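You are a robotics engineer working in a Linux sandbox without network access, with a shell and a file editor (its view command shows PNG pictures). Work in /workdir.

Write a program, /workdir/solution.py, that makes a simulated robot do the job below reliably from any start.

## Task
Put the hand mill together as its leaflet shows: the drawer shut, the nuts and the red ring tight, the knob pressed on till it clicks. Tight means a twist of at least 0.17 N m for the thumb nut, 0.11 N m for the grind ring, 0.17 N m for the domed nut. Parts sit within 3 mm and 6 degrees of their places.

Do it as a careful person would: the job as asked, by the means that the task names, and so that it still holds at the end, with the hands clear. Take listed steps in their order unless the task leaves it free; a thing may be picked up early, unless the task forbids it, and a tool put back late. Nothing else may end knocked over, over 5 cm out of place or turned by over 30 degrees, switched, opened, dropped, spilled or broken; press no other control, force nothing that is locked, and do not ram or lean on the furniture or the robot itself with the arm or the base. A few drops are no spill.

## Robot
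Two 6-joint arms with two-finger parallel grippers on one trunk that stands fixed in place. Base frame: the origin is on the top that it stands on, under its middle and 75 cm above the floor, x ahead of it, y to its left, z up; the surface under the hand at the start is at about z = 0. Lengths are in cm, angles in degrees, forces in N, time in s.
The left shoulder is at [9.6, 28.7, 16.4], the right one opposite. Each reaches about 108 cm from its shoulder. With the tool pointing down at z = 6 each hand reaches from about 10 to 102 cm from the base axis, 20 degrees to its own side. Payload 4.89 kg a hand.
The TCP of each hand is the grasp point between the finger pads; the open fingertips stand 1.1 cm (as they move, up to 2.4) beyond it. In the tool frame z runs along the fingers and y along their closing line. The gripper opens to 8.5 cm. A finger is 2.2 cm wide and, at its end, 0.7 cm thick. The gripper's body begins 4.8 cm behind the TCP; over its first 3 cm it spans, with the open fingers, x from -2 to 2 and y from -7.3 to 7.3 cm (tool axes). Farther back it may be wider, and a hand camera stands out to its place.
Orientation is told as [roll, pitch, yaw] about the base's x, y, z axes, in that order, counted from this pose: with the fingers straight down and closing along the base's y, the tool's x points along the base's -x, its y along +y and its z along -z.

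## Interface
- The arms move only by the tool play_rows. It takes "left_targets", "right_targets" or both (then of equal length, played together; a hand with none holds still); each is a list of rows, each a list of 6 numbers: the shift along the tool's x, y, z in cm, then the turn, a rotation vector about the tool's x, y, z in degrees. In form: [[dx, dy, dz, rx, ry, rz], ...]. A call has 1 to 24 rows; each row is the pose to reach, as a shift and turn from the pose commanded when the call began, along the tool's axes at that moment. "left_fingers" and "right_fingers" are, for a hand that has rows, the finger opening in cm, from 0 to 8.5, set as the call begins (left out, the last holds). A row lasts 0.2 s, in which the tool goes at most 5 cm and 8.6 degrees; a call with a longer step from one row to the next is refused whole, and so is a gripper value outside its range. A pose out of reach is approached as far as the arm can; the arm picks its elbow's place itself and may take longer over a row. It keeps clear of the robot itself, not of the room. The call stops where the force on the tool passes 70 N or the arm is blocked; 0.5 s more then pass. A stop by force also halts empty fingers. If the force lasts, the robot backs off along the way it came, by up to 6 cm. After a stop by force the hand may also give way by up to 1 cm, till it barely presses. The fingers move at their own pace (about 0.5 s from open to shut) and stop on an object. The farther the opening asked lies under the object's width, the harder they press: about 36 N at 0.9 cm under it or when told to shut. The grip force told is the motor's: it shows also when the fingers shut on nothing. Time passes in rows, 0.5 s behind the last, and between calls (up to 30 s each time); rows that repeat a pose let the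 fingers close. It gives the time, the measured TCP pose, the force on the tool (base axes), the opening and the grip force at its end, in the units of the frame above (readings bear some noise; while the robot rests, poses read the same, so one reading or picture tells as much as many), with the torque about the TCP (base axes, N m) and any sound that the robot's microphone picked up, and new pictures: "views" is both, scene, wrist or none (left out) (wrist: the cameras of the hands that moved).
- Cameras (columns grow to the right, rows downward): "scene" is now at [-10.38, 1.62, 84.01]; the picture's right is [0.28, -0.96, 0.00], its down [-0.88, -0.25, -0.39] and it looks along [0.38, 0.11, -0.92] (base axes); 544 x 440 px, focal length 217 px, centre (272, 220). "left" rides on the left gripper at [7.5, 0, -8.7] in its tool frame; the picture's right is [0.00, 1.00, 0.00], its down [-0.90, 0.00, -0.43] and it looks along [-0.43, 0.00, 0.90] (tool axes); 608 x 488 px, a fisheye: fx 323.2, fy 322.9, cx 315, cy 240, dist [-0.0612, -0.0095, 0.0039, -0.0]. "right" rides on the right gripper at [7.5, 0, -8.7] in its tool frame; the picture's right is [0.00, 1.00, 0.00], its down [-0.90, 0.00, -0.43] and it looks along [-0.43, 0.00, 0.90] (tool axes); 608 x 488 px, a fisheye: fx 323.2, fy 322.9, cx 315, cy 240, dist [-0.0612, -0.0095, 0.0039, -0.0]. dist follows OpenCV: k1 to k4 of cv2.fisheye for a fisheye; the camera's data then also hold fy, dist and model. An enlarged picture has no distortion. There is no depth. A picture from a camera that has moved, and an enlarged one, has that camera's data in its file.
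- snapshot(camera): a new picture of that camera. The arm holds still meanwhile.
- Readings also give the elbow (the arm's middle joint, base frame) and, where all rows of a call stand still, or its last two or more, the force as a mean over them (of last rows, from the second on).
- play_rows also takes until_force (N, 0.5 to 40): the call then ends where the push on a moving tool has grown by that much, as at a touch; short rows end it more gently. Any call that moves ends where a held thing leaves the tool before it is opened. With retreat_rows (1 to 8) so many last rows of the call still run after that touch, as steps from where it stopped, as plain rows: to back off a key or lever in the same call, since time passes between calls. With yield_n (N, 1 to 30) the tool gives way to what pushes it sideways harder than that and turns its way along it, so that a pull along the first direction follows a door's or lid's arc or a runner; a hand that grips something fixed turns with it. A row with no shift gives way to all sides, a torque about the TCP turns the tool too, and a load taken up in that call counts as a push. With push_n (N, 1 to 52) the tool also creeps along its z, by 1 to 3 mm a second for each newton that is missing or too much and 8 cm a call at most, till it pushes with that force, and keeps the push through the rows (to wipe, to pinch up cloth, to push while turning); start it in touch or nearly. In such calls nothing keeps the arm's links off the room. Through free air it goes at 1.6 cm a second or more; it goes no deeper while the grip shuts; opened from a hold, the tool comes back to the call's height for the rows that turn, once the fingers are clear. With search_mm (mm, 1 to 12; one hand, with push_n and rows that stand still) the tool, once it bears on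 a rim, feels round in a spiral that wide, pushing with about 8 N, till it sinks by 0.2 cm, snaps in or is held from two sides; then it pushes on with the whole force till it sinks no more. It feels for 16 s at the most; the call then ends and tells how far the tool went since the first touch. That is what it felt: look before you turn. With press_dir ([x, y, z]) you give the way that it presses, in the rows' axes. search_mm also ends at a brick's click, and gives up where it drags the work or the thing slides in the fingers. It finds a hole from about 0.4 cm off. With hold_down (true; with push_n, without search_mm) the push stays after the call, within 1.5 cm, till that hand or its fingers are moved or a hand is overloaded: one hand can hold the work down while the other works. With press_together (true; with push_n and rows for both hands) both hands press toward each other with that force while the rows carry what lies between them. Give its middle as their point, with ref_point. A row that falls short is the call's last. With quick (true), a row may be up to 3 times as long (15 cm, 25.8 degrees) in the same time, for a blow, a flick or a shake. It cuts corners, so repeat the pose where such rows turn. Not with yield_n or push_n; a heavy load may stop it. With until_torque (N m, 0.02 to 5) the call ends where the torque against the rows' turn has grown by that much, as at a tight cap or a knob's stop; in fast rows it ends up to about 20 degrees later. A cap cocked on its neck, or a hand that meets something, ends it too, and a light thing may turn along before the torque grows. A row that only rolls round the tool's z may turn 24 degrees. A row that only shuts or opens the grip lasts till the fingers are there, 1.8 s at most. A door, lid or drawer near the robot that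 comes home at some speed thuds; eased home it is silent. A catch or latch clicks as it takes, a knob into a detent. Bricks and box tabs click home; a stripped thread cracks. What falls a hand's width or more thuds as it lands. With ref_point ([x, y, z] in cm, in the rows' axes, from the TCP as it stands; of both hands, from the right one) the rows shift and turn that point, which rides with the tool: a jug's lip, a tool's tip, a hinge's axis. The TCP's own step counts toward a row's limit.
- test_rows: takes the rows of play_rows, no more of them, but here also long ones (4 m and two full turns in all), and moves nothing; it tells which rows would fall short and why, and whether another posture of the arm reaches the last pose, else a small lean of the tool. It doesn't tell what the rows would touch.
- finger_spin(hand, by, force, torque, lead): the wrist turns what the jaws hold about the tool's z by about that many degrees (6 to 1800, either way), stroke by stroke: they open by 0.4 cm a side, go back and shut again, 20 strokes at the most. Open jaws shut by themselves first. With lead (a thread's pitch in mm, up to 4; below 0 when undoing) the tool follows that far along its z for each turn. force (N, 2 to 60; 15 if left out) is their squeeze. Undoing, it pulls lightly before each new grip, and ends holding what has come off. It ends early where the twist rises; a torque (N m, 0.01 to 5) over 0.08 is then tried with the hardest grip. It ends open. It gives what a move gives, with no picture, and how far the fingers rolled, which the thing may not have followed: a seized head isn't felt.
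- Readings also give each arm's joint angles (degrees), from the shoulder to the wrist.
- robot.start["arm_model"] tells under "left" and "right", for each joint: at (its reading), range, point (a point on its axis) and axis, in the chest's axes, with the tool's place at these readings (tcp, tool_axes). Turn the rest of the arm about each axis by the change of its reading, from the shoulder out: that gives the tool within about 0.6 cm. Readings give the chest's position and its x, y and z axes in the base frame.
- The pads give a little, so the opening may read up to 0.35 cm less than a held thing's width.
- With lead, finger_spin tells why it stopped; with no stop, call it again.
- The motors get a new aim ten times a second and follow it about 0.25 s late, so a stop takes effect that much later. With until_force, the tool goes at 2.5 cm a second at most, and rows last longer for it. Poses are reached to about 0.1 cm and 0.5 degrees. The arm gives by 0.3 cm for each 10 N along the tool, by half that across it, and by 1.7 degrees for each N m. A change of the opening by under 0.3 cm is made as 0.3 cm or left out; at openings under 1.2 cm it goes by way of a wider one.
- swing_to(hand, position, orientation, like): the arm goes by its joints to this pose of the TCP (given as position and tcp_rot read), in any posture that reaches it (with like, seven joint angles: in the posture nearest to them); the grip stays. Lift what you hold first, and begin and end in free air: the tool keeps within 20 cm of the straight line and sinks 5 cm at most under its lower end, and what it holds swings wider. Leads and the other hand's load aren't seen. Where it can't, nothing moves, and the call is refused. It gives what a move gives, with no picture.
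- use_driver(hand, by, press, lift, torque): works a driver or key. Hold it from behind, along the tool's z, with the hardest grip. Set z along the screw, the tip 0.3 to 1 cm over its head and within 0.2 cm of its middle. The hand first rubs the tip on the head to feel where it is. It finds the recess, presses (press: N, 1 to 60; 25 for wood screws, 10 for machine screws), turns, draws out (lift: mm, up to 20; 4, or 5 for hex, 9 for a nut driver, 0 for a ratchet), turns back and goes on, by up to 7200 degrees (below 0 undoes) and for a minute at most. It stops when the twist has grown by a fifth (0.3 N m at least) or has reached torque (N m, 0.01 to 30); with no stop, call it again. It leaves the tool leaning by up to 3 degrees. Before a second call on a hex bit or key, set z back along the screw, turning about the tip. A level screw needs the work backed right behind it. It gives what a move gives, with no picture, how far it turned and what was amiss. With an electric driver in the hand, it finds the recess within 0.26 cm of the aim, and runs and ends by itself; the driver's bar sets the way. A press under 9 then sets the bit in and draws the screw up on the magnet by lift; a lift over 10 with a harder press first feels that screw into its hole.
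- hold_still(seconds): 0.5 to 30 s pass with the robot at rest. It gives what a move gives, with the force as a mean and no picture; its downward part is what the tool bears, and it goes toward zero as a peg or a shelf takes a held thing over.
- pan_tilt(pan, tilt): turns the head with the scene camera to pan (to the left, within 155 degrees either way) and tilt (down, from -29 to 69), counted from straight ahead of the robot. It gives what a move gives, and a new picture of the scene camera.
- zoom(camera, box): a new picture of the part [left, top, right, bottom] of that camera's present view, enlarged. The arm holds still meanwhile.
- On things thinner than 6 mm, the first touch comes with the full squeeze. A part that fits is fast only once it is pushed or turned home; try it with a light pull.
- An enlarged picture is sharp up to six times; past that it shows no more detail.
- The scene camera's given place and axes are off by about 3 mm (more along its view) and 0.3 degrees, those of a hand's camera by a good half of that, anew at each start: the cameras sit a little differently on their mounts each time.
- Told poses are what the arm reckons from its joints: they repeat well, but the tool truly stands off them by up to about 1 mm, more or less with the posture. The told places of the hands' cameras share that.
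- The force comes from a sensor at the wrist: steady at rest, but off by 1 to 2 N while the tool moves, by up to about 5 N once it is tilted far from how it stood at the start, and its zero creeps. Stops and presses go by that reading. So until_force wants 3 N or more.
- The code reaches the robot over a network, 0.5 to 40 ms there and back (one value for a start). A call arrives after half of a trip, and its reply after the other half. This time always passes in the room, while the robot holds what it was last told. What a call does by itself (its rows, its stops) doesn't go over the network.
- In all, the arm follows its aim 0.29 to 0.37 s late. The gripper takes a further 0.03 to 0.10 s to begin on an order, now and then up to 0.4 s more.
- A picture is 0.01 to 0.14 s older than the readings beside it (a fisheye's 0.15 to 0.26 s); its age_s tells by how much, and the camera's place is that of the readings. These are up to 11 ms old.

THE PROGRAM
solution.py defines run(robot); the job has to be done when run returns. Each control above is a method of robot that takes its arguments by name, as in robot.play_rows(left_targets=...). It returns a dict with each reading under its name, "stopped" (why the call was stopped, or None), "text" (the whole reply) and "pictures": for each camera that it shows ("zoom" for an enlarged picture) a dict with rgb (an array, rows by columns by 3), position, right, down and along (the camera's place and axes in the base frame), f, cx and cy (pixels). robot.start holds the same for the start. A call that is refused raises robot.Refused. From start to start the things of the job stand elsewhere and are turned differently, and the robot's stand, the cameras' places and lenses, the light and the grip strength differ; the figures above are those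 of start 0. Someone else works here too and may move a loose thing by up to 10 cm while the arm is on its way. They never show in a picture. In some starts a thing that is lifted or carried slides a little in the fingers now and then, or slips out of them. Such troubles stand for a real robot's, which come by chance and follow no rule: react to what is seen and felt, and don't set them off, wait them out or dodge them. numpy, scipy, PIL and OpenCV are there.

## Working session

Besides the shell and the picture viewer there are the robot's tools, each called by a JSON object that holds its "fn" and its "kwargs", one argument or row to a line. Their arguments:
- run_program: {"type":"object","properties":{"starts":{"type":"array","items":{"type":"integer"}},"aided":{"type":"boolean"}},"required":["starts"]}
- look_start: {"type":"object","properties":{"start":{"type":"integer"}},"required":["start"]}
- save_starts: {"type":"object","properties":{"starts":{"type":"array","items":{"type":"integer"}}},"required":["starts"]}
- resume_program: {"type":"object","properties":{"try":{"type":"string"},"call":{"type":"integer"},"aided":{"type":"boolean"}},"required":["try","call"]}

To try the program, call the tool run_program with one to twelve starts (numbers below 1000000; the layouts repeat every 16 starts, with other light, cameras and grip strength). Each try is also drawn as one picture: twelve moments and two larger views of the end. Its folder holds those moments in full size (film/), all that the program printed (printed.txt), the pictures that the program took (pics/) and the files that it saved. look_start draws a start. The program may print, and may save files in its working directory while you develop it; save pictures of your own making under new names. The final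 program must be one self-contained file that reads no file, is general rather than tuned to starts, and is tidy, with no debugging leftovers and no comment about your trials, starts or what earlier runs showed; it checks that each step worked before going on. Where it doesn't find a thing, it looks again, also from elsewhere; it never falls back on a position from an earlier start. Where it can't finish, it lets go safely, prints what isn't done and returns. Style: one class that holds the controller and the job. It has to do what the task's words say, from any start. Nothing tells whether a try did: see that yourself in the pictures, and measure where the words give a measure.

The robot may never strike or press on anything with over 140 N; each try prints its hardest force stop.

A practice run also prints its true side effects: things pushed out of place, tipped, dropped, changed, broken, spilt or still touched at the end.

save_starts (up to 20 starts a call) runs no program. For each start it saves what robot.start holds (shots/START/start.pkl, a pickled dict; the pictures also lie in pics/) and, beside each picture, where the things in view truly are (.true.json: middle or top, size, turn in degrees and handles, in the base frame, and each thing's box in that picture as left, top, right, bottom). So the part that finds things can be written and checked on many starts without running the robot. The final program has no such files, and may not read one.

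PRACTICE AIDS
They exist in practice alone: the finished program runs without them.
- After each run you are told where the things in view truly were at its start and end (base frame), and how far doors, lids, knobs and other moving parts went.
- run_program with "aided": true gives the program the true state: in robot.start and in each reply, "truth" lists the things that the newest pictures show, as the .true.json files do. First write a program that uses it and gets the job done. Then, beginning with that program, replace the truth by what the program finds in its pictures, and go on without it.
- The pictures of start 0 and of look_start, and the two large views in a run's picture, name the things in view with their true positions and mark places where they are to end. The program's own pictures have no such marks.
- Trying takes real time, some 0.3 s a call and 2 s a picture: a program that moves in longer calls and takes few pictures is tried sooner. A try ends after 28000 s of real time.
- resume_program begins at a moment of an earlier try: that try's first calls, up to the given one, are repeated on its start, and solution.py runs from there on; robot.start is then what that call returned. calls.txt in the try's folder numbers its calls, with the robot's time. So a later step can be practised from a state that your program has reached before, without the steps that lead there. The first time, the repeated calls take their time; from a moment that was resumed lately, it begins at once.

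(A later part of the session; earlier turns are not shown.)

{"fn": "run_program", "kwargs": {
  "starts": [136,137,138,139,144,145,146,147,148,149,150,151],
  "aided": true
}}

```text
start 136: the program ran to its end; ended at 1620 s after 757 calls; force stops 0; side effects: none; picture: runs/059_start136/film.png
truly, at the start (base frame, cm): mill case middle [35.4, 8.8, 6.9], turned 70.0 degrees; grounds drawer middle [19.3, 28.0, 1.9], turned 148.0 degrees; mill spindle middle [40.4, -22.6, 6.8], turned -94.0 degrees; cone burr middle [44.5, -25.8, 1.5], turned -144.0 degrees; ring burr middle [38.7, 29.1, 0.9], turned -43.0 degrees; bean hopper middle [32.3, 38.6, 2.1], turned 91.0 degrees; bearing bridge middle [33.8, 47.9, 0.9], turned 179.0 degrees; mill spring middle [17.6, -4.5, 0.6], turned -144.0 degrees; spring collar middle [47.8, -1.8, 0.4], turned 101.0 degrees; mill crank middle [19.5, 4.2, 1.1], turned 135.0 degrees; thumb nut middle [30.3, -28.6, 0.7], turned -158.0 degrees; thumb nut middle [47.8, 8.8, 0.7], turned 82.0 degrees; grind ring middle [45.6, 24.3, 0.7], turned -3.0 degrees; domed nut middle [30.4, -16.4, 2.3], turned 61.0 degrees; crank knob middle [25.4, -17.9, 1.5], turned 43.0 degrees; hand mill leaflet middle [64.2, 6.8, 13.3], turned -90.0 degrees
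truly, at the end (base frame, cm): mill case middle [32.1, 9.6, 6.9], turned 113.0 degrees; grounds drawer middle [33.2, 10.1, 2.9], turned 113.0 degrees; mill spindle middle [32.2, 9.6, 11.8], turned 22.0 degrees; cone burr middle [32.2, 9.6, 7.5], turned 23.0 degrees; ring burr middle [32.1, 9.7, 7.5], turned 10.0 degrees; bean hopper middle [32.2, 9.6, 9.7], turned 67.0 degrees; bearing bridge middle [32.2, 9.6, 12.7], turned 113.0 degrees; mill spring middle [32.2, 9.6, 14.7], turned -129.0 degrees; spring collar middle [32.2, 9.6, 15.7], turned 134.0 degrees; mill crank middle [30.7, 13.0, 17.2], turned 113.0 degrees; thumb nut middle [30.1, 14.5, 13.3], turned 165.0 degrees; thumb nut middle [34.2, 4.7, 13.3], turned 50.0 degrees; grind ring middle [32.2, 9.6, 13.4], turned -10.0 degrees; domed nut middle [32.2, 9.6, 17.9], turned 138.0 degrees; crank knob middle [29.2, 16.6, 18.3], turned -82.0 degrees
truly, parts that move: pizza box lid flap turns from 90 (shut) to 0 (open) degrees: 0 at the start, 0 to 0 on the way, 0 at the end
trying again: the knob did not come up
The hand mill is put together.

start 137: the program ran to its end; ended at 2005 s after 863 calls; force stops 0; side effects: none; picture: runs/059_start137/film.png
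truly, at the start (base frame, cm): mill case middle [31.6, 11.0, 6.9], turned -93.0 degrees; grounds drawer middle [26.6, 26.5, 1.9], turned -76.0 degrees; mill spindle middle [29.9, -19.9, 6.8], turned -78.0 degrees; cone burr middle [25.0, -5.8, 2.3], turned 72.0 degrees; ring burr middle [43.0, 16.1, 0.9], turned 87.0 degrees; bean hopper middle [46.2, 30.5, 2.1], turned -116.0 degrees; bearing bridge middle [24.4, 40.5, 0.9], turned -104.0 degrees; mill spring middle [39.4, -3.7, 0.6], turned 166.0 degrees; spring collar middle [45.2, 5.2, 0.4], turned 154.0 degrees; mill crank middle [20.8, 14.3, 1.1], turned -88.0 degrees; thumb nut middle [42.9, -24.9, 0.7], turned 103.0 degrees; thumb nut middle [17.8, -26.5, 0.7], turned 94.0 degrees; grind ring middle [50.2, 20.3, 0.7], turned -16.0 degrees; domed nut middle [45.3, -19.6, 0.9], turned -55.0 degrees; crank knob middle [15.4, -16.6, 2.9], turned -34.0 degrees; pizza box lid flap middle [38.5, 58.5, 0.2], turned to 0.0 degrees (shut 90.0, open 0.0)
truly, at the end (base frame, cm): mill case middle [31.8, 11.2, 6.9], turned -99.0 degrees; grounds drawer middle [30.5, 11.4, 2.9], turned -99.0 degrees; mill spindle middle [31.8, 11.2, 11.8], turned -100.0 degrees; cone burr middle [31.8, 11.2, 7.5], turned -31.0 degrees; ring burr middle [31.8, 11.2, 7.5], turned 126.0 degrees; bean hopper middle [31.8, 11.2, 9.7], turned 171.0 degrees; bearing bridge middle [31.8, 11.2, 12.7], turned 82.0 degrees; mill spring middle [31.8, 11.2, 14.7], turned -177.0 degrees; spring collar middle [31.8, 11.2, 15.7], turned 158.0 degrees; mill crank middle [31.2, 7.5, 17.2], turned -98.0 degrees; thumb nut middle [30.9, 6.0, 13.3], turned 149.0 degrees; thumb nut middle [32.6, 16.5, 13.3], turned -137.0 degrees; grind ring middle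 [31.8, 11.2, 13.4], turned -34.0 degrees; domed nut middle [31.7, 11.1, 17.9], turned -55.0 degrees; crank knob middle [30.7, 3.7, 18.3], turned -55.0 degrees
truly, parts that move: pizza box lid flap turns from 90 (shut) to 0 (open) degrees: 0 at the start, 0 to 0 on the way, 0 at the end
trying again: the bridge was missed
trying again: the bridge was missed
trying again: the bridge was missed
trying again: the bridge was missed
trying again: the bridge did not come up
trying again: the second nut has slipped
The hand mill is put together.

start 138: the program ran to its end; ended at 1574 s after 730 calls; force stops 0; side effects: none; picture: runs/059_start138/film.png
truly, at the start (base frame, cm): mill case middle [37.8, 11.3, 6.9], turned -168.0 degrees; grounds drawer middle [20.0, 23.9, 1.9], turned -77.0 degrees; mill spindle middle [38.7, -21.9, 6.8], turned -95.0 degrees; cone burr middle [44.1, -9.4, 1.6], turned -146.0 degrees; ring burr middle [31.2, 46.1, 0.9], turned 126.0 degrees; bean hopper middle [21.5, 38.8, 2.1], turned 74.0 degrees; bearing bridge middle [40.4, 33.2, 0.9], turned -22.0 degrees; mill spring middle [39.3, -3.8, 2.0], turned -108.0 degrees; spring collar middle [15.0, -5.9, 0.4], turned -108.0 degrees; mill crank middle [19.8, 4.8, 1.1], turned -4.0 degrees; thumb nut middle [19.2, 9.9, 0.7], turned 176.0 degrees; thumb nut middle [46.1, -15.2, 0.7], turned -151.0 degrees; grind ring middle [50.9, 21.9, 0.7], turned -157.0 degrees; domed nut middle [51.0, -3.3, 0.9], turned 124.0 degrees; crank knob middle [21.7, -21.3, 1.3], turned -148.0 degrees; hand mill leaflet middle [64.2, 13.0, 13.3], turned -90.0 degrees
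truly, at the end (base frame, cm): mill case middle [37.8, 11.0, 6.9], turned -171.0 degrees; grounds drawer middle [37.6, 12.2, 2.9], turned -171.0 degrees; mill spindle middle [37.8, 11.0, 11.8], turned -80.0 degrees; cone burr middle [37.8, 11.0, 7.5], turned -32.0 degrees; ring burr middle [37.8, 11.0, 7.5], turned 61.0 degrees; bean hopper middle [37.8, 11.0, 9.7], turned 80.0 degrees; bearing bridge middle [37.8, 11.0, 12.7], turned 9.0 degrees; mill spring middle [37.8, 11.0, 14.7], turned -92.0 degrees; spring collar middle [37.8, 11.0, 15.7], turned -69.0 degrees; mill crank middle [34.1, 10.5, 17.2], turned -171.0 degrees; thumb nut middle [43.0, 11.9, 13.3], turned 77.0 degrees; thumb nut middle [32.5, 10.2, 13.3], turned -128.0 degrees; grind ring middle [37.8, 11.0, 13.4], turned 170.0 degrees; domed nut middle [37.8, 11.0, 17.9], turned 103.0 degrees; crank knob middle [30.3, 9.9, 18.4], turned 44.0 degrees
truly, parts that move: pizza box lid flap turns from 90 (shut) to 0 (open) degrees: 0 at the start, 0 to 0 on the way, 0 at the end
trying again: the cone is not where it was
trying again: the first nut did not come up
trying again: the crank did not come up
The hand mill is put together.

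start 139: the program ran to its end; ended at 1763 s after 822 calls; force stops 0; side effects: none; picture: runs/059_start139/film.png
truly, at the start (base frame, cm): mill case middle [14.4, 8.7, 6.9], turned 12.0 degrees; grounds drawer middle [-0.4, 14.5, 1.9], turned -175.0 degrees; mill spindle middle [30.3, -19.5, 6.8], turned -90.0 degrees; cone burr middle [26.1, 3.4, 0.9], turned -115.0 degrees; ring burr middle [30.1, 23.6, 0.9], turned 4.0 degrees; bean hopper middle [29.8, 13.8, 2.1], turned -119.0 degrees; bearing bridge middle [28.8, 33.7, 0.9], turned -22.0 degrees; mill spring middle [24.1, -29.5, 0.6], turned -132.0 degrees; spring collar middle [17.6, -11.2, 1.8], turned -64.0 degrees; mill crank middle [11.0, -13.2, 1.1], turned -107.0 degrees; thumb nut middle [42.0, -0.4, 0.7], turned 99.0 degrees; thumb nut middle [25.6, -17.8, 2.1], turned 8.0 degrees; grind ring middle [38.5, -11.7, 0.7], turned 27.0 degrees; domed nut middle [11.1, -4.2, 0.9], turned -149.0 degrees; crank knob middle [32.0, -25.5, 1.5], turned -156.0 degrees; hand mill leaflet middle [54.4, 9.4, 13.3], turned -90.0 degrees
truly, at the end (base frame, cm): mill case middle [33.4, 12.7, 6.9], turned -94.0 degrees; grounds drawer middle [32.2, 12.7, 2.9], turned -94.0 degrees; mill spindle middle [33.4, 12.7, 11.8], turned -94.0 degrees; cone burr middle [33.4, 12.7, 7.5], turned -96.0 degrees; ring burr middle [33.4, 12.7, 7.5], turned -98.0 degrees; bean hopper middle [33.4, 12.6, 9.7], turned 172.0 degrees; bearing bridge middle [33.4, 12.8, 12.7], turned 86.0 degrees; mill spring middle [33.4, 12.8, 14.7], turned -96.0 degrees; spring collar middle [33.4, 12.7, 15.7], turned -37.0 degrees; mill crank middle [33.1, 9.0, 17.2], turned -94.0 degrees; thumb nut middle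 [33.0, 7.4, 13.3], turned 85.0 degrees; thumb nut middle [33.7, 18.0, 13.3], turned 16.0 degrees; grind ring middle [33.4, 12.8, 13.4], turned 69.0 degrees; domed nut middle [33.4, 12.7, 17.9], turned 177.0 degrees; crank knob middle [32.9, 5.1, 18.3], turned -156.0 degrees; dispenser tap leaflet middle [54.2, -50.0, 13.3], turned -90.0 degrees
truly, parts that move: pizza box lid flap turns from 90 (shut) to 0 (open) degrees: 0 at the start, 0 to 0 on the way, 0 at the end
trying again: the burr did not come up
trying again: the left hand did not arrive: stopped in row 6 (left hand): the held thing left the tool; the co
trying again: the left hand did not arrive: stopped in row 15 (left hand): the held thing left the tool; the c
The hand mill is put together.

start 144: the program ran to its end; ended at 1541 s after 677 calls; force stops 0; side effects: none; picture: runs/059_start144/film.png
truly, at the start (base frame, cm): mill case middle [32.0, 9.6, 6.9], turned -90.0 degrees; grounds drawer middle [14.9, 19.7, 1.9], turned 104.0 degrees; mill spindle middle [40.3, -19.5, 6.8], turned -90.0 degrees; cone burr middle [47.2, 18.5, 0.9], turned -140.0 degrees; ring burr middle [37.9, 22.3, 0.9], turned 6.0 degrees; bean hopper middle [17.6, 33.6, 2.1], turned 178.0 degrees; bearing bridge middle [30.9, 36.1, 0.9], turned 14.0 degrees; mill spring middle [33.9, -5.8, 2.0], turned 103.0 degrees; spring collar middle [12.6, -14.9, 0.4], turned -154.0 degrees; mill crank middle [46.4, -14.7, 1.1], turned 82.0 degrees; thumb nut middle [43.5, 3.4, 0.7], turned 156.0 degrees; thumb nut middle [22.7, 0.6, 0.7], turned 12.0 degrees; grind ring middle [21.1, -12.1, 0.7], turned -67.0 degrees; domed nut middle [51.6, -1.8, 0.9], turned 15.0 degrees; crank knob middle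 [28.8, -26.1, 1.5], turned 108.0 degrees; dispenser tap leaflet middle [64.2, -50.0, 13.3], turned -90.0 degrees
truly, at the end (base frame, cm): mill case middle [32.2, 9.6, 6.9], turned -91.0 degrees; grounds drawer middle [31.0, 9.7, 2.9], turned -91.0 degrees; mill spindle middle [32.2, 9.6, 11.8], turned -91.0 degrees; cone burr middle [32.2, 9.6, 7.5], turned -136.0 degrees; ring burr middle [32.1, 9.6, 7.5], turned 2.0 degrees; bean hopper middle [32.1, 9.6, 9.7], turned 137.0 degrees; bearing bridge middle [32.2, 9.7, 12.7], turned 90.0 degrees; mill spring middle [32.2, 9.7, 14.7], turned 103.0 degrees; spring collar middle [32.2, 9.6, 15.7], turned -116.0 degrees; mill crank middle [32.1, 5.9, 17.2], turned -91.0 degrees; thumb nut middle [32.2, 14.9, 13.3], turned 145.0 degrees; thumb nut middle [32.1, 4.3, 13.3], turned -19.0 degrees; grind ring middle [32.2, 9.7, 13.4], turned -92.0 degrees; domed nut middle [32.1, 9.6, 17.9], turned -20.0 degrees; crank knob middle [32.0, 2.1, 18.3], turned 83.0 degrees
truly, parts that move: pizza box lid flap turns from 90 (shut) to 0 (open) degrees: 0 at the start, 0 to 0 on the way, 0 at the end
trying again: the crank was missed
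The hand mill is put together.

start 145: the program ran to its end; ended at 1702 s after 805 calls; force stops 0; side effects: none; picture: runs/059_start145/film.png
truly, at the start (base frame, cm): mill case middle [32.4, 13.8, 6.9], turned -85.0 degrees; grounds drawer middle [21.6, 30.5, 1.9], turned 150.0 degrees; mill spindle middle [38.4, -15.1, 6.8], turned -89.0 degrees; cone burr middle [51.1, 17.5, 0.9], turned -118.0 degrees; ring burr middle [43.6, 27.3, 0.9], turned -126.0 degrees; bean hopper middle [27.8, 48.3, 2.1], turned 74.0 degrees; bearing bridge middle [50.7, 47.8, 0.9], turned 161.0 degrees; mill spring middle [32.8, -26.7, 0.6], turned -32.0 degrees; spring collar middle [37.1, -28.7, 0.4], turned -89.0 degrees; mill crank middle [48.9, -18.7, 1.1], turned -111.0 degrees; thumb nut middle [40.9, -1.6, 2.1], turned -121.0 degrees; thumb nut middle [27.7, -7.8, 2.1], turned 16.0 degrees; grind ring middle [22.1, -12.6, 0.7], turned -175.0 degrees; domed nut middle [49.6, 6.5, 0.9], turned 43.0 degrees; crank knob middle [41.9, -24.1, 1.5], turned -176.0 degrees; mill parts board middle [32.8, -7.1, 1.1], turned -89.0 degrees
truly, at the end (base frame, cm): mill case middle [32.6, 13.6, 6.9], turned -87.0 degrees; grounds drawer middle [31.3, 13.5, 2.9], turned -87.0 degrees; mill spindle middle [32.6, 13.6, 11.8], turned -87.0 degrees; cone burr middle [32.6, 13.6, 7.5], turned -78.0 degrees; ring burr middle [32.6, 13.6, 7.5], turned -78.0 degrees; bean hopper middle [32.6, 13.7, 9.7], turned 35.0 degrees; bearing bridge middle [32.6, 13.6, 12.7], turned 94.0 degrees; mill spring middle [32.6, 13.6, 14.7], turned 8.0 degrees; spring collar middle [32.6, 13.6, 15.7], turned 76.0 degrees; mill crank middle [32.8, 9.9, 17.2], turned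 -87.0 degrees; thumb nut middle [32.9, 8.3, 13.3], turned -133.0 degrees; thumb nut middle [32.2, 18.9, 13.3], turned 10.0 degrees; grind ring middle [32.6, 13.6, 13.4], turned 83.0 degrees; domed nut middle [32.6, 13.6, 17.9], turned -9.0 degrees; crank knob middle [33.0, 6.0, 18.3], turned 97.0 degrees; dispenser tap leaflet middle [64.2, -45.0, 13.3], turned -90.0 degrees
truly, parts that move: pizza box lid flap turns from 90 (shut) to 0 (open) degrees: 0 at the start, 0 to 0 on the way, 0 at the end
trying again: the hopper did not come up
trying again: the hopper did not come up
trying again: the knob did not come up
The hand mill is put together.

start 146: the program ran to its end; ended at 1811 s after 773 calls; force stops 0; side effects: none; picture: runs/059_start146/film.png
truly, at the start (base frame, cm): mill case middle [26.7, 14.5, 6.9], turned 97.0 degrees; grounds drawer middle [42.7, 14.1, 1.9], turned 103.0 degrees; mill spindle middle [42.8, -14.8, 6.8], turned -93.0 degrees; cone burr middle [40.3, 31.6, 0.9], turned 156.0 degrees; ring burr middle [39.5, 42.2, 0.9], turned -154.0 degrees; bean hopper middle [22.4, 48.8, 2.1], turned 51.0 degrees; bearing bridge middle [32.0, 33.2, 0.9], turned -89.0 degrees; mill spring middle [21.6, -2.0, 0.6], turned 30.0 degrees; spring collar middle [23.9, -23.0, 0.4], turned -23.0 degrees; mill crank middle [38.1, -24.8, 1.1], turned 45.0 degrees; thumb nut middle [50.9, -3.1, 0.7], turned -159.0 degrees; thumb nut middle [45.4, -21.0, 0.7], turned 7.0 degrees; grind ring middle [21.1, 26.7, 0.7], turned -76.0 degrees; domed nut middle [19.1, 2.4, 0.9], turned 80.0 degrees; crank knob middle [36.8, -3.2, 2.9], turned 59.0 degrees; mill parts board middle [37.6, -6.6, 1.1], turned -93.0 degrees
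truly, at the end (base frame, cm): mill case middle [24.9, 14.3, 6.9], turned 93.0 degrees; grounds drawer middle [26.2, 14.4, 2.9], turned 94.0 degrees; mill spindle middle [24.9, 14.3, 11.8], turned -86.0 degrees; cone burr middle [24.9, 14.3, 7.5], turned -122.0 degrees; ring burr middle [25.0, 14.3, 7.5], turned -129.0 degrees; bean hopper middle [25.0, 14.3, 9.7], turned -3.0 degrees; bearing bridge middle [24.9, 14.2, 12.7], turned -87.0 degrees; mill spring middle [24.9, 14.2, 14.7], turned 35.0 degrees; spring collar middle [24.9, 14.3, 15.7], turned 14.0 degrees; mill crank middle [24.6, 18.0, 17.2], turned 94.0 degrees; thumb nut middle [24.6, 19.6, 13.3], turned -142.0 degrees; thumb nut middle [25.2, 9.0, 13.3], turned 28.0 degrees; grind ring middle [24.9, 14.2, 13.4], turned 140.0 degrees; domed nut middle [24.9, 14.3, 17.9], turned 132.0 degrees; crank knob middle [24.3, 21.9, 18.3], turned 131.0 degrees; dispenser tap leaflet middle [64.2, -45.0, 13.3], turned -90.0 degrees
truly, parts that move: pizza box lid flap turns from 90 (shut) to 0 (open) degrees: 0 at the start, 0 to 0 on the way, 0 at the end
trying again: the drawer has slipped
trying again: the right hand did not arrive: stopped in row 7 (right hand): the held thing left the tool; the
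trying again: the cone did not come up
The hand mill is put together.

start 147: the program ran to its end; ended at 1485 s after 671 calls; force stops 0; side effects: none; picture: runs/059_start147/film.png
truly, at the start (base frame, cm): mill case middle [39.4, 17.4, 6.9], turned 149.0 degrees; grounds drawer middle [18.6, 25.0, 1.9], turned 123.0 degrees; mill spindle middle [37.3, -23.8, 6.8], turned -92.0 degrees; cone burr middle [20.7, 7.8, 0.9], turned 108.0 degrees; ring burr middle [36.9, 42.8, 0.9], turned -115.0 degrees; bean hopper middle [27.6, 43.2, 2.1], turned -159.0 degrees; bearing bridge middle [49.2, 40.4, 0.9], turned 93.0 degrees; mill spring middle [21.5, 15.3, 0.6], turned 159.0 degrees; spring collar middle [21.4, -11.4, 0.4], turned 167.0 degrees; mill crank middle [48.8, -4.8, 1.1], turned 48.0 degrees; thumb nut middle [25.8, -27.6, 0.7], turned -168.0 degrees; thumb nut middle [22.8, -0.9, 0.7], turned 7.0 degrees; grind ring middle [32.2, -10.4, 2.1], turned -176.0 degrees; domed nut middle [39.8, -18.6, 2.3], turned -167.0 degrees; crank knob middle [30.1, 4.6, 1.5], turned -160.0 degrees; hand mill leaflet middle [64.1, 19.9, 13.3], turned -89.0 degrees
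truly, at the end (base frame, cm): mill case middle [39.2, 17.3, 6.9], turned 146.0 degrees; grounds drawer middle [39.9, 18.3, 2.9], turned 146.0 degrees; mill spindle middle [39.2, 17.4, 11.8], turned -123.0 degrees; cone burr middle [39.2, 17.3, 7.5], turned 173.0 degrees; ring burr middle [39.2, 17.4, 7.5], turned -47.0 degrees; bean hopper middle [39.1, 17.4, 9.7], turned -151.0 degrees; bearing bridge middle [39.2, 17.3, 12.7], turned 146.0 degrees; mill spring middle [39.2, 17.3, 14.7], turned 131.0 degrees; spring collar middle [39.2, 17.4, 15.7], turned 156.0 degrees; mill crank middle [36.1, 19.5, 17.2], turned 146.0 degrees; thumb nut middle [43.6, 14.4, 13.3], turned -127.0 degrees; thumb nut middle [34.8, 20.3, 13.3], turned -61.0 degrees; grind ring middle [39.2, 17.3, 13.4], turned 139.0 degrees; domed nut middle [39.2, 17.4, 17.9], turned -165.0 degrees; crank knob middle [32.9, 21.7, 18.3], turned 161.0 degrees; hand mill leaflet middle [64.1, 19.9, 13.3], turned -89.0 degrees
truly, parts that move: pizza box lid flap turns from 90 (shut) to 0 (open) degrees: 0 at the start, 0 to 0 on the way, 0 at the end
The hand mill is put together.

start 148: the program ran to its end; ended at 1555 s after 700 calls; force stops 0; side effects: none; picture: runs/059_start148/film.png
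truly, at the start (base frame, cm): mill case middle [44.3, 16.2, 6.9], turned -72.0 degrees; grounds drawer middle [23.8, 20.6, 1.9], turned 132.0 degrees; mill spindle middle [40.3, -14.5, 6.8], turned -90.0 degrees; cone burr middle [31.4, 5.8, 0.9], turned 167.0 degrees; ring burr middle [41.1, 29.0, 0.9], turned 159.0 degrees; bean hopper middle [30.5, 34.8, 2.1], turned 6.0 degrees; bearing bridge middle [41.2, 48.6, 0.9], turned -99.0 degrees; mill spring middle [50.1, 3.2, 0.6], turned -138.0 degrees; spring collar middle [22.1, -12.5, 0.4], turned 97.0 degrees; mill crank middle [45.9, -21.8, 1.1], turned -145.0 degrees; thumb nut middle [23.8, 5.0, 0.7], turned 103.0 degrees; thumb nut middle [46.3, -9.9, 0.7], turned 38.0 degrees; grind ring middle [19.6, -1.5, 0.7], turned -110.0 degrees; domed nut middle [38.5, 0.6, 2.3], turned -47.0 degrees; crank knob middle [23.2, -0.8, 1.3], turned 160.0 degrees; hand mill leaflet middle [63.8, 17.4, 13.3], turned -91.0 degrees
truly, at the end (base frame, cm): mill case middle [44.5, 16.1, 6.9], turned -74.0 degrees; grounds drawer middle [43.3, 15.9, 2.9], turned -74.0 degrees; mill spindle middle [44.5, 16.1, 11.8], turned 16.0 degrees; cone burr middle [44.5, 16.1, 7.5], turned -156.0 degrees; ring burr middle [44.5, 16.1, 7.5], turned 144.0 degrees; bean hopper middle [44.5, 16.1, 9.7], turned -31.0 degrees; bearing bridge middle [44.5, 16.2, 12.7], turned 106.0 degrees; mill spring middle [44.5, 16.2, 14.7], turned -133.0 degrees; spring collar middle [44.6, 16.1, 15.7], turned 130.0 degrees; mill crank middle [45.6, 12.6, 17.2], turned -74.0 degrees; thumb nut middle [46.0, 11.1, 13.3], turned 111.0 degrees; thumb nut middle [43.1, 21.2, 13.3], turned -3.0 degrees; grind ring middle [44.5, 16.2, 13.4], turned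 -141.0 degrees; domed nut middle [44.6, 16.1, 17.9], turned 15.0 degrees; crank knob middle [46.7, 8.8, 18.3], turned -88.0 degrees; dispenser tap leaflet middle [64.2, -45.0, 13.3], turned -90.0 degrees
truly, parts that move: pizza box lid flap turns from 90 (shut) to 0 (open) degrees: 0 at the start, 0 to 0 on the way, 0 at the end
trying again: the second nut was missed
The hand mill is put together.

start 149: the program ran to its end; ended at 1617 s after 722 calls; force stops 0; side effects: none; picture: runs/059_start149/film.png
truly, at the start (base frame, cm): mill case middle [35.2, 12.7, 6.9], turned 23.0 degrees; grounds drawer middle [6.9, 21.2, 1.9], turned -166.0 degrees; mill spindle middle [40.3, -19.5, 6.8], turned -90.0 degrees; cone burr middle [32.1, 28.5, 0.9], turned -162.0 degrees; ring burr middle [48.8, 17.1, 0.9], turned 29.0 degrees; bean hopper middle [42.6, 43.1, 2.1], turned 85.0 degrees; bearing bridge middle [41.7, 32.0, 0.9], turned 162.0 degrees; mill spring middle [14.6, 6.5, 0.6], turned -156.0 degrees; spring collar middle [46.7, -2.8, 0.4], turned -52.0 degrees; mill crank middle [36.5, -29.3, 1.1], turned 175.0 degrees; thumb nut middle [21.3, 11.4, 0.7], turned 6.0 degrees; thumb nut middle [37.3, -9.1, 2.1], turned -175.0 degrees; grind ring middle [48.5, 2.5, 0.7], turned 177.0 degrees; domed nut middle [33.4, -24.6, 0.9], turned -23.0 degrees; crank knob middle [47.9, -10.3, 1.5], turned 123.0 degrees; hand mill leaflet middle [64.2, 13.0, 13.3], turned -90.0 degrees
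truly, at the end (base frame, cm): mill case middle [32.0, 17.1, 6.9], turned 50.0 degrees; grounds drawer middle [33.0, 16.4, 2.9], turned 50.0 degrees; mill spindle middle [32.0, 17.2, 11.8], turned 52.0 degrees; cone burr middle [32.0, 17.1, 7.5], turned -146.0 degrees; ring burr middle [32.0, 17.1, 7.5], turned 33.0 degrees; bean hopper middle [32.1, 17.2, 9.7], turned 121.0 degrees; bearing bridge middle [32.0, 17.1, 12.7], turned -130.0 degrees; mill spring middle [32.1, 17.2, 14.7], turned -168.0 degrees; spring collar middle [32.1, 17.2, 15.7], turned -42.0 degrees; mill crank middle [34.4, 20.0, 17.2], turned 50.0 degrees; thumb nut middle [35.4, 21.1, 13.3], turned -13.0 degrees; thumb nut middle [28.5, 13.1, 13.3], turned -146.0 degrees; grind ring middle [32.0, 17.1, 13.4], turned -161.0 degrees; domed nut middle [32.1, 17.2, 17.9], turned -1.0 degrees; crank knob middle [36.9, 23.0, 18.3], turned -159.0 degrees
truly, parts that move: pizza box lid flap turns from 90 (shut) to 0 (open) degrees: 0 at the start, 0 to 0 on the way, 0 at the end
trying again: the bridge did not come up
The hand mill is put together.

start 150: the program ran to its end; ended at 1414 s after 663 calls; force stops 0; side effects: none; picture: runs/059_start150/film.png
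truly, at the start (base frame, cm): mill case middle [35.0, 10.2, 6.9], turned -78.0 degrees; grounds drawer middle [26.9, 25.4, 1.9], turned 101.0 degrees; mill spindle middle [41.7, -19.2, 6.8], turned -91.0 degrees; cone burr middle [18.9, -2.9, 0.9], turned 145.0 degrees; ring burr middle [38.9, 25.1, 0.9], turned 79.0 degrees; bean hopper middle [24.1, 40.3, 2.1], turned 92.0 degrees; bearing bridge middle [46.2, 39.7, 0.9], turned -178.0 degrees; mill spring middle [20.3, 14.7, 0.6], turned 95.0 degrees; spring collar middle [51.5, -25.7, 0.4], turned -162.0 degrees; mill crank middle [48.6, 4.0, 1.1], turned -100.0 degrees; thumb nut middle [28.4, -21.5, 2.1], turned 102.0 degrees; thumb nut middle [23.7, -4.2, 0.7], turned -27.0 degrees; grind ring middle [50.7, -6.6, 0.7], turned 57.0 degrees; domed nut middle [41.1, -11.5, 2.3], turned 58.0 degrees; crank knob middle [22.1, -12.2, 1.5], turned 101.0 degrees; hand mill leaflet middle [64.2, 13.0, 13.3], turned -90.0 degrees
truly, at the end (base frame, cm): mill case middle [35.2, 10.5, 6.9], turned -82.0 degrees; grounds drawer middle [34.0, 10.4, 2.9], turned -82.0 degrees; mill spindle middle [35.2, 10.5, 11.8], turned -81.0 degrees; cone burr middle [35.2, 10.5, 7.5], turned 112.0 degrees; ring burr middle [35.2, 10.5, 7.5], turned 96.0 degrees; bean hopper middle [35.2, 10.4, 9.7], turned 55.0 degrees; bearing bridge middle [35.2, 10.6, 12.7], turned 98.0 degrees; mill spring middle [35.2, 10.6, 14.7], turned 88.0 degrees; spring collar middle [35.2, 10.6, 15.7], turned -101.0 degrees; mill crank middle [35.7, 6.9, 17.2], turned -82.0 degrees; thumb nut middle [35.9, 5.3, 13.3], turned 116.0 degrees; thumb nut middle [34.5, 15.8, 13.3], turned -42.0 degrees; grind ring middle [35.2, 10.6, 13.4], turned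 20.0 degrees; domed nut middle [35.2, 10.5, 17.9], turned 38.0 degrees; crank knob middle [36.3, 3.0, 18.3], turned 94.0 degrees; hand mill leaflet middle [64.2, 13.0, 13.3], turned -90.0 degrees
truly, parts that move: pizza box lid flap turns from 90 (shut) to 0 (open) degrees: 0 at the start, 0 to 0 on the way, 0 at the end
trying again: the cone was missed
The hand mill is put together.

start 151: the program ran to its end; ended at 1615 s after 740 calls; force stops 0; side effects: none; picture: runs/059_start151/film.png
truly, at the start (base frame, cm): mill case middle [26.9, 24.4, 6.9], turned 122.0 degrees; grounds drawer middle [44.4, 23.6, 1.9], turned -113.0 degrees; mill spindle middle [40.3, -19.5, 6.8], turned -90.0 degrees; cone burr middle [49.9, -15.4, 0.9], turned 40.0 degrees; ring burr middle [48.9, -1.5, 0.9], turned 115.0 degrees; bean hopper middle [33.7, 41.6, 2.1], turned 101.0 degrees; bearing bridge middle [49.3, 44.2, 0.9], turned 113.0 degrees; mill spring middle [12.7, -1.7, 0.6], turned 179.0 degrees; spring collar middle [48.6, -21.9, 0.4], turned -164.0 degrees; mill crank middle [20.0, -6.7, 1.1], turned -16.0 degrees; thumb nut middle [30.9, 0.4, 0.7], turned 103.0 degrees; thumb nut middle [42.9, 14.3, 0.7], turned 12.0 degrees; grind ring middle [33.5, 9.2, 0.7], turned 1.0 degrees; domed nut middle [20.1, 6.7, 0.9], turned -148.0 degrees; crank knob middle [29.4, -25.3, 1.5], turned 73.0 degrees; hand mill leaflet middle [64.2, 13.0, 13.3], turned -90.0 degrees
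truly, at the end (base frame, cm): mill case middle [26.5, 24.2, 6.9], turned 121.0 degrees; grounds drawer middle [27.6, 24.8, 2.9], turned 121.0 degrees; mill spindle middle [26.5, 24.2, 11.8], turned 120.0 degrees; cone burr middle [26.5, 24.2, 7.5], turned 127.0 degrees; ring burr middle [26.5, 24.2, 7.5], turned 45.0 degrees; bean hopper middle [26.5, 24.2, 9.7], turned 75.0 degrees; bearing bridge middle [26.6, 24.2, 12.7], turned 122.0 degrees; mill spring middle [26.6, 24.2, 14.7], turned -115.0 degrees; spring collar middle [26.5, 24.2, 15.7], turned -109.0 degrees; mill crank middle [24.6, 27.4, 17.2], turned 121.0 degrees; thumb nut middle [29.2, 19.7, 13.3], turned 118.0 degrees; thumb nut middle [23.8, 28.7, 13.3], turned -9.0 degrees; grind ring middle [26.6, 24.2, 13.4], turned -31.0 degrees; domed nut middle [26.5, 24.2, 17.9], turned 30.0 degrees; crank knob middle [22.6, 30.7, 18.3], turned -92.0 degrees
truly, parts that move: pizza box lid flap turns from 90 (shut) to 0 (open) degrees: 0 at the start, 0 to 0 on the way, 0 at the end
trying again: the drawer does not shut
The hand mill is put together.
```

```bash
cd /workdir; grep -n -i "bridge" runs/059_start137/log.txt | cut -c1-200 | head -50; echo; grep -n "STEP 4" -A22 runs/059_start151/log.txt | cut -c1-200
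```

```text
23:#74 188s/175 candidates bridge [24.27 40.60 0.01 y75.9 t0.0] 0.67 [22.80 34.57 0.00 y76.4 t0.0] 0.35 [21.24 12.60 0.00 y102.0 t0.0] 0.28 [25.95 47.54 -0.00 y-102.5 t0.0] 0.21
24:#78 200s/187 judge bridge 2 l [24.33 40.59 0.07 y-104.0 t0.1] score 1.17 lead 0.66 colour 0.61 | true err [ 0.07 -0.09 -0.07] yaw -104 tilt 0
109:#263 652s/791 STEP 9 put the bridge in
110:#263 652s/798 shift bridge right 15 [24.90 40.44 3.80 y166.0 t165.0] [33.87 29.34 3.72 y-130.0 t165.0]
111:#267 670s/805 last look bridge [24.54 40.53 0.08 y-104.0 t0.1] share 0.90 moved [ 0.22 -0.06  0.  ] [0.01 0.01 0.04] | true err [-0.14 -0.03 -0.08] yaw -104 tilt 0
112:trying again: the bridge was missed
113:#283 703s/821 candidates bridge [24.23 40.66 0.01 y-103.9 t0.0] 0.67 [26.01 47.48 0.00 y-105.1 t0.0] 0.21 [22.57 33.91 0.00 y76.1 t0.0] 0.19
114:#283 703s/838 tumbled bridge [24.31 40.61 0.10 y-103.9 t1.1] 0.7717769544148516 | true err [ 0.   -0.02 -0.1 ] yaw -104 tilt 0
115:#287 724s/847 judge bridge 2 l [24.30 40.63 0.11 y-103.9 t0.1] score 1.11 lead 0.65 colour 0.54 | true err [ 0.   -0.03 -0.11] yaw -104 tilt 0
116:#287 724s/856 shift bridge right 15 [24.87 40.48 3.83 y166.1 t165.0] [33.87 29.34 3.72 y-130.0 t165.0]
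117:#291 746s/863 last look bridge [24.47 40.61 0.10 y-103.9 t0.1] share 0.90 moved [ 0.17 -0.02 -0.01] [ 0.    0.01 -0.05] | true err [-0.16 -0.01 -0.1 ] yaw -104 tilt 0
118:trying again: the bridge was missed
119:#307 780s/878 candidates bridge [23.89 41.03 0.01 y76.4 t0.0] 0.66 [25.56 47.99 0.00 y76.4 t0.0] 0.22 [22.40 34.91 0.00 y76.1 t0.0] 0.22
120:#307 780s/889 tumbled bridge [22.35 34.85 0.20 y-103.8 t9.0] 0.06387665359125083 | true err [ 1.51  6.09 -0.19] yaw -104 tilt 0
121:#312 800s/897 judge bridge 2 l [23.95 40.97 0.10 y-103.7 t0.0] score 1.19 lead 0.59 colour 0.61 | true err [ 0.05 -0.07 -0.1 ] yaw -104 tilt 0
122:#312 800s/903 shift bridge right -15 [24.52 40.82 3.82 y-13.7 t165.0] [33.11 28.43 3.72 y-130.0 t165.0]
123:#316 821s/910 last look bridge [24.23 40.91 0.08 y-103.8 t0.0] share 0.92 moved [ 0.29 -0.05 -0.02] [-0.01 -0.01 -0.07] | true err [-0.23 -0.01 -0.08] yaw -104 tilt 0
124:trying again: the bridge was missed
125:#333 857s/926 candidates bridge [23.80 41.12 0.01 y-103.6 t0.0] 0.63 [22.22 34.73 0.00 y76.0 t0.0] 0.20 [25.35 47.84 0.00 y-102.8 t0.0] 0.17
126:#333 857s/938 tumbled bridge [23.80 41.11 0.09 y-103.7 t0.1] 0.8875910834788647 | true err [-0.   -0.11 -0.09] yaw -104 tilt 0
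127:#337 876s/946 judge bridge 2 l [23.76 41.09 0.02 y-103.6 t0.0] score 0.89 lead 0.24 colour 0.47 | true err [ 0.04 -0.09 -0.02] yaw -104 tilt 0
128:#337 876s/951 shift bridge right -15 [24.38 40.94 3.89 y-13.6 t165.0] [33.08 28.40 3.87 y-130.0 t165.0]
129:#341 895s/957 last look bridge [23.97 41.06 0.03 y-103.6 t0.0] share 0.93 moved [ 0.21 -0.04  0.  ] [-0.   -0.01  0.01] | true err [-0.17 -0.06 -0.03] yaw -104 tilt 0
130:trying again: the bridge was missed
131:#357 927s/972 candidates bridge [23.70 41.37 -0.01 y-103.1 t0.0] 0.67 [25.25 48.29 -0.00 y-102.2 t0.0] 0.19 [21.56 34.68 -0.00 y66.6 t0.0] 0.15
132:#357 927s/984 tumbled bridge [23.70 41.40 -0.15 y-103.0 t1.2] 1.0931124744323093 | true err [-0.01 -0.19  0.15] yaw -103 tilt 0
133:#362 948s/993 judge bridge 2 l [23.69 41.32 0.03 y-103.1 t0.1] score 1.15 lead 0.76 colour 0.60 | true err [ 0.01 -0.11 -0.03] yaw -103 tilt 0
134:#362 948s/998 shift bridge right -15 [24.27 41.18 3.75 y-13.1 t165.0] [33.11 28.43 3.72 y-130.0 t165.0]
135:#367 971s/1005 last look bridge [23.90 41.30 0.04 y-103.1 t0.1] share 0.93 moved [ 0.21 -0.02  0.  ] [-0.   -0.01 -0.01] | true err [-0.2  -0.1  -0.04] yaw -103 tilt 0
136:#372 979s/1009 in hand bridge [23.92 41.40 6.54 y-103.1 t0.2] share 0.90 moved [-0.01 -0.    0.05] [-0.01  0.07 -0.09] | true err [-0.12  0.   -0.04] yaw -103 tilt 0
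137:#375 988s/1014 lowered bridge -0.00 [33.08, 28.41, 3.73] [0.0, -14.9, 49.9] F [0.1, 0.0, 1.1] T [0.0, 0.03, 0.02] o 1.8 26.8
138:#383 1006s/1024 judge bridge 2 r [33.58 29.00 0.01 y140.0 t0.0] score 1.09 lead 0.66 colour 0.61 | true err [-0.08  0.   -0.01] yaw 140 tilt 0
139:#383 1006s/1024 plan bridge right lean 0 cost 1.3900000000000001 [35.81 27.14 2.68 y-40.0 t180.0] [31.65 8.27 14.44 y-93.5 t180.0]
140:#385 1010s/1026 last look bridge [33.59 29.00 0.02 y140.1 t0.0] share 0.85 moved [ 0.   -0.    0.01] [0.02 0.03 0.04] | true err [-0.09  0.   -0.02] yaw 140 tilt 0
142:trying again: the bridge did not come up
143:#403 1043s/1043 candidates bridge [38.13 35.31 0.00 y172.3 t0.0] 0.49 [31.81 36.07 -0.00 y-7.3 t0.0] 0.16 [44.98 34.54 0.00 y171.4 t0.0] 0.15
144:#403 1043s/1054 tumbled bridge [37.98 34.98 1.83 y174.0 t179.3] 1.0190987824915088 | true err [ 0.12 -0.09 -0.03] yaw 174 tilt 180
145:#408 1067s/1072 judge bridge 2 l [38.06 34.96 1.88 y-6.0 t178.5] score 1.27 lead 0.75 colour 0.61 | true err [ 0.04 -0.08 -0.09] yaw 174 tilt 180
146:#408 1067s/1076 shift bridge left -135 [42.05 34.52 2.58 y175.4 t134.8] [44.06 27.63 8.77 y-80.0 t107.0]
147:#411 1088s/1082 last look bridge [38.15 34.93 1.88 y-6.1 t178.5] share 0.83 moved [ 0.09 -0.03 -0.  ] [-0.   -0.02 -0.09] | true err [-0.05 -0.05 -0.08] yaw 174 tilt 180
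148:#416 1096s/1086 in hand bridge [38.09 34.95 8.38 y173.8 t178.8] share 0.87 moved [0.07 0.01 0.03] [-0.01 -0.36  0.28] | true err [-0.1  -0.06 -0.08] yaw 174 tilt 179
149:#420 1106s/1092 lowered bridge -0.08 [44.04, 27.63, 8.79] [-1.2, -72.9, 101.3] F [0.8, 0.4, 3.2] T [-0.33, 0.03, 0.04] o 2.4 26.5
150:#428 1120s/1108 judge bridge 2 l [44.01 27.16 0.11 y-80.5 t0.4] score 0.78 lead 0.76 colour 0.51 | true err [ 0.09 -0.06 -0.11] yaw 100 tilt 0
151:#428 1120s/1108 plan bridge right lean -15 cost 1.665 [43.54 29.98 2.83 y-80.5 t165.3] [32.01 14.00 14.50 y-93.6 t165.0]
152:#431 1138s/1114 last look bridge [44.24 27.01 0.10 y-80.2 t0.4] share 0.86 moved [ 0.23 -0.15 -0.01] [-0.01 -0.    0.33] | true err [-0.14  0.09 -0.1 ] yaw 100 tilt 0
153:#436 1145s/1117 in hand bridge [44.23 27.04 6.55 y99.8 t0.2] share 0.86 moved [ 0.06 -0.01  0.09] [-0.   -0.59 -0.13] | true err [-0.13  0.06 -0.05] yaw 100 tilt 0
156:#440 1152s/1123 in hand bridge [31.15 -0.80 20.21 y86.5 t0.2] share 0.84 moved [0. 0. 0.] [0.   0.01 0.  ] | true err [-0.15 -0.01 -0.11] yaw 86 tilt 0
157:#444 1159s/1128 lowered bridge 5.34 [32.08, 13.96, 19.94] [0.1, -14.4, 86.4] F [-0.6, -0.6, 0.8] T [0.07, -0.06, -0.03] o 2.4 26.2
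158:#446 1166s/1133 lowered bridge 0.73 [32.11, 13.89, 15.32] [0.0, -14.3, 86.4] F [-0.5, -3.7, 0.5] T [0.0, -0.08, -0.01] o 2.4 26.9
159:#448 1168s/1135 lowered bridge 0.61 [32.11, 13.89, 15.21] [0.1, -14.4, 86.4] F [-0.5, -4.1, 0.3] T [0.06, -0.04, 0.0] o 2.4 26.2

59:#178 485s/594 STEP 4 shut the drawer
60-#181 494s/598 mill case [26.94 24.34 -0.03 y122.1 t0.0] share 0.71 moved [ 0.02  0.06 -0.01] [ 0.   -0.   -0.04] | true err [-0.04  0.06  0.07] yaw 122 tilt 0
61-#182 494s/600 drawer gap drawer [31.41 27.15 0.95 y122.1 t0.0] share 0.44 moved [ 0.01  0.02 -0.22] [-0.12  0.04 -0.1 ] | true err [ 0.03 -0.03  0.06] yaw 122 tilt 0
62-#185 504s/604 pushed [34.31, 28.95, 4.63] [-0.4, -19.9, -147.7] F [4.1, 0.0, 0.4] T [0.24, -0.04, -0.08] o 0.0 34.4
63-#188 509s/607 mill case [26.83 24.29 -0.02 y122.1 t0.0] share 0.61 moved [-0.1  -0.05  0.01] [ 0.   -0.    0.05] | true err [-0.03  0.01  0.06] yaw 122 tilt 0
64-#189 509s/609 drawer gap drawer [29.78 26.14 0.96 y122.1 t0.0] share 0.18 moved [2.71 1.7  0.  ] [ 0. -0.  0.] | true err [-2.74 -1.72  0.05] yaw 122 tilt 0
65-#192 519s/613 pushed [34.21, 28.91, 4.62] [0.1, -20.0, -148.1] F [4.1, -0.3, 0.4] T [0.27, -0.1, -0.05] o 0.0 33.9
66-#195 524s/617 mill case [26.77 24.24 -0.01 y122.0 t0.0] share 0.63 moved [-0.06 -0.05  0.01] [ 0.   -0.   -0.08] | true err [-0.07 -0.04  0.05] yaw 122 tilt 0
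67-#196 524s/618 drawer gap drawer [29.72 26.09 0.97 y122.0 t0.0] share 0.19 moved [2.71 1.7  0.  ] [-0. -0.  0.] | true err [-2.69 -1.67  0.04] yaw 122 tilt 0
68-#199 534s/622 pushed [34.2, 28.84, 4.62] [-0.2, -19.6, -148.0] F [5.0, 1.7, 2.1] T [0.3, -0.05, -0.09] o 0.0 33.8
69-trying again: the drawer does not shut
70-#206 543s/626 mill case [26.73 24.22 -0.02 y121.9 t0.0] share 0.60 moved [-0.04 -0.02 -0.01] [-0.    0.   -0.11] | true err [-0.03 -0.02  0.06] yaw 122 tilt 0
71-#207 543s/628 drawer gap drawer [26.97 24.37 0.96 y121.9 t0.0] share 0.12 moved [ 0.  0. -0.] [ 0. -0. -0.] | true err [-0.03 -0.04  0.05] yaw 122 tilt 0
72-#207 543s/628 STEP 5 put the spindle in
73-#207 543s/629 plan spindle right lean 0 cost 0.0 [40.38 -19.51 10.90 y-97.6 t180.0] [26.73 24.22 15.89 y-43.1 t180.0]
74-#210 552s/632 last look spindle [40.40 -19.52 0.39 y-112.6 t0.1] share 0.69 moved [ 0.02 -0.01 -0.01] [ 0.08  0.01 -0.  ] | true err [-0.1   0.03  0.01] yaw -90 tilt 0
75-#215 560s/635 in hand spindle [40.59 -19.56 6.89 y82.3 t0.2] share 0.78 moved [-0.02 -0.    0.01] [-0.08 -0.22  0.  ] | true err [-0.08  0.08  0.01] yaw -90 tilt 0
76-#217 566s/639 mill case [26.76 24.21 -0.04 y122.0 t0.0] share 0.86 moved [ 0.03 -0.01 -0.02] [0.   0.01 0.06] | true err [-0.06 -0.01  0.08] yaw 122 tilt 0
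77-#218 566s/640 in hand spindle [24.64 26.26 11.33 y136.8 t0.1] share 0.72 moved [ 0.01 -0.01 -0.  ] [ 0.01 -0.   -0.  ] | true err [-0.13  0.05 -0.03] yaw -35 tilt 0
78-#222 572s/643 lowered spindle 0.00 [26.67, 24.21, 15.95] [0.0, 0.1, 136.7] F [0.7, -0.9, 1.4] T [0.14, 0.07, 0.02] o 1.0 43.8
79-#228 578s/647 mill case [26.71 24.24 -0.01 y122.0 t0.0] share 0.73 moved [-0.04  0.03  0.03] [ 0.    0.01 -0.04] | true err [-0.02 -0.04  0.05] yaw 122 tilt 0
80-#228 578s/647 tip spindle [26.69 24.24 5.43 y136.7 t0.5] share 0.69 moved [ 0.02  0.02 -0.  ] [0.37 0.4  0.  ] | true err [-0.04 -0.   -0.03] yaw -35 tilt 0
81-#228 578s/647 sits spindle [26.72 24.24 5.29 y122.0 t0.1] share 0.69 moved [ 0.   0.  -0.1] [ 0.11  0.08 -0.  ] | true err [-0.03 -0.03  0.11] yaw -35 tilt 0
```

```bash
cd /workdir; for s in 136 138 139 145 146 149; do grep -h -B2 -A3 "did not come up" runs/059_start$s/log.txt | grep -v "^--" | cut -c1-190 | grep -v "last look\|^#.*plan"; done | head -50
```

```text
  STOP 673 play_rows stopped in row 8 (left hand): the held thing left the tool; the commanded pose is now the measured one
trying again: the knob did not come up
#690 1474s/1500 candidates knob [24.10 -19.80 -0.00 y0.0 t0.0] 0.24
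#697 1495s/1509 judge knob 2 l [24.74 -18.69 0.89 y-25.5 t77.2] score 0.77 lead 0.63 colour 0.36 | true err [-0.11  0.01  0.08] yaw -6 tilt 74
#697 1495s/1509 shift knob left 60 [23.60 -21.09 3.62 y-115.5 t162.8] [19.12 1.73 3.20 y100.0 t120.0]
  STOP 281 play_rows stopped in row 8 (right hand): the held thing left the tool; the commanded pose is now the measured one
trying again: the first nut did not come up
#295 674s/761 candidates first nut [45.95 -14.70 0.00 y0.0 t0.0] 0.52
#299 681s/766 judge first nut 2 l [46.03 -14.69 -0.00 y-146.8 t0.0] score 0.97 lead 0.48 colour 0.36 | true err [-0.03 -0.01  0.  ] yaw -147 tilt 0
  STOP 544 play_rows stopped in row 5 (right hand): the held thing left the tool; the commanded pose is now the measured one
trying again: the crank did not come up
#559 1221s/1181 candidates crank [23.34 4.55 0.00 y175.4 t0.0] 0.54 [-5.74 3.03 -0.00 y15.6 t0.0] 0.16 [7.19 2.64 -0.00 y-120.1 t0.0] 0.14 [29.69 3.71 0.00 y173.0 t0.0] 0.10
#559 1221s/1199 tumbled crank [16.10 5.16 0.18 y-4.9 t0.2] 0.8109543103449345 | true err [-0.04 -0.05 -0.17] yaw -5 tilt 0
#564 1248s/1214 judge crank 2 l [16.11 5.16 0.04 y-4.7 t0.0] score 1.24 lead 0.46 colour 0.63 | true err [-0.05 -0.06 -0.04] yaw -5 tilt 0
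  STOP 252 play_rows stopped in row 8 (right hand): the held thing left the tool; the commanded pose is now the measured one
trying again: the burr did not come up
#270 672s/739 candidates burr [30.38 23.53 0.01 y0.0 t0.0] 0.53 [43.99 23.49 0.00 y0.0 t0.0] 0.16 [34.06 23.67 -0.00 y0.0 t0.0] 0.11 [40.06 20.38 -0.00 y-0.0 t0.0] 0.07
#274 678s/746 judge burr 2 l [30.34 23.58 -0.00 y96.9 t0.0] score 0.86 lead 0.39 colour 0.43 | true err [-0.04  0.02  0.  ] yaw 3 tilt 0
  STOP 229 play_rows stopped in row 8 (left hand): the held thing left the tool; the commanded pose is now the measured one
trying again: the hopper did not come up
#241 577s/673 candidates hopper [27.73 48.52 -0.00 y0.0 t0.0] 0.46
#241 577s/705 tumbled hopper [27.81 48.51 -0.03 y-29.7 t1.2] 0.9907436823953878 | true err [-0.06  0.09  0.03] yaw 74 tilt 0
#246 600s/721 judge hopper 2 l [27.72 48.55 -0.00 y179.6 t0.0] score 1.02 lead 0.69 colour 0.37 | true err [-0.02  0.05  0.  ] yaw 74 tilt 0
  STOP 252 play_rows stopped in row 8 (left hand): the held thing left the tool; the commanded pose is now the measured one
trying again: the hopper did not come up
#265 634s/738 candidates hopper [28.51 51.19 0.00 y-0.0 t0.0] 0.49 [29.54 56.50 -0.00 y-0.0 t0.0] 0.10 [34.08 51.74 -0.00 y0.0 t0.0] 0.06
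#265 634s/761 tumbled hopper [28.54 51.13 -0.00 y-133.3 t0.8] 1.0712895527183615 | true err [-0.03  0.04  0.  ] yaw 75 tilt 0
#269 654s/771 judge hopper 2 l [28.51 51.20 -0.00 y-121.9 t0.0] score 1.06 lead 0.75 colour 0.42 | true err [-0.01  0.    0.  ] yaw 75 tilt 0
  STOP 708 play_rows stopped in row 9 (right hand): the held thing left the tool; the commanded pose is now the measured one
trying again: the knob did not come up
#721 1540s/1518 candidates knob [42.97 -29.63 -0.00 y0.0 t0.0] 0.17
#726 1551s/1525 judge knob 2 r [43.02 -29.79 3.02 y-158.1 t180.0] score 1.37 lead 0.72 colour 0.22 | true err [-0.02 -0.01 -0.02] yaw -157 tilt 180
#726 1551s/1526 shift knob right -120 [43.83 -27.88 2.21 y-113.0 t120.0] [45.69 -21.18 3.43 y180.0 t150.0]
  STOP 285 play_rows stopped in row 6 (left hand): the held thing left the tool; the commanded pose is now the measured one
trying again: the cone did not come up
#300 808s/905 candidates cone [39.47 31.71 0.01 y0.0 t0.0] 0.54
#304 816s/911 judge cone 2 r [39.48 31.69 -0.00 y-15.5 t0.0] score 0.96 lead 0.85 colour 0.26 | true err [0.02 0.01 0.  ] yaw 155 tilt 0
  STOP 286 play_rows stopped in row 7 (left hand): the held thing left the tool; the commanded pose is now the measured one
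trying again: the bridge did not come up
#299 733s/819 candidates bridge [41.62 32.06 0.01 y161.6 t0.0] 0.70 [35.82 22.90 0.00 y144.5 t0.0] 0.28 [48.33 29.94 0.00 y163.2 t0.0] 0.19 [35.37 34.13 0.00 y-18.4 t0.0] 0.18
#299 733s/831 tumbled bridge [54.22 22.38 4.17 y93.8 t106.4] 0.23917227523892032 | true err [-11.66   9.73  -3.02] yaw 162 tilt 0
#303 751s/841 judge bridge 2 r [41.61 32.10 0.02 y161.8 t0.0] score 1.12 lead 0.42 colour 0.61 | true err [ 0.09 -0.   -0.02] yaw 162 tilt 0
```

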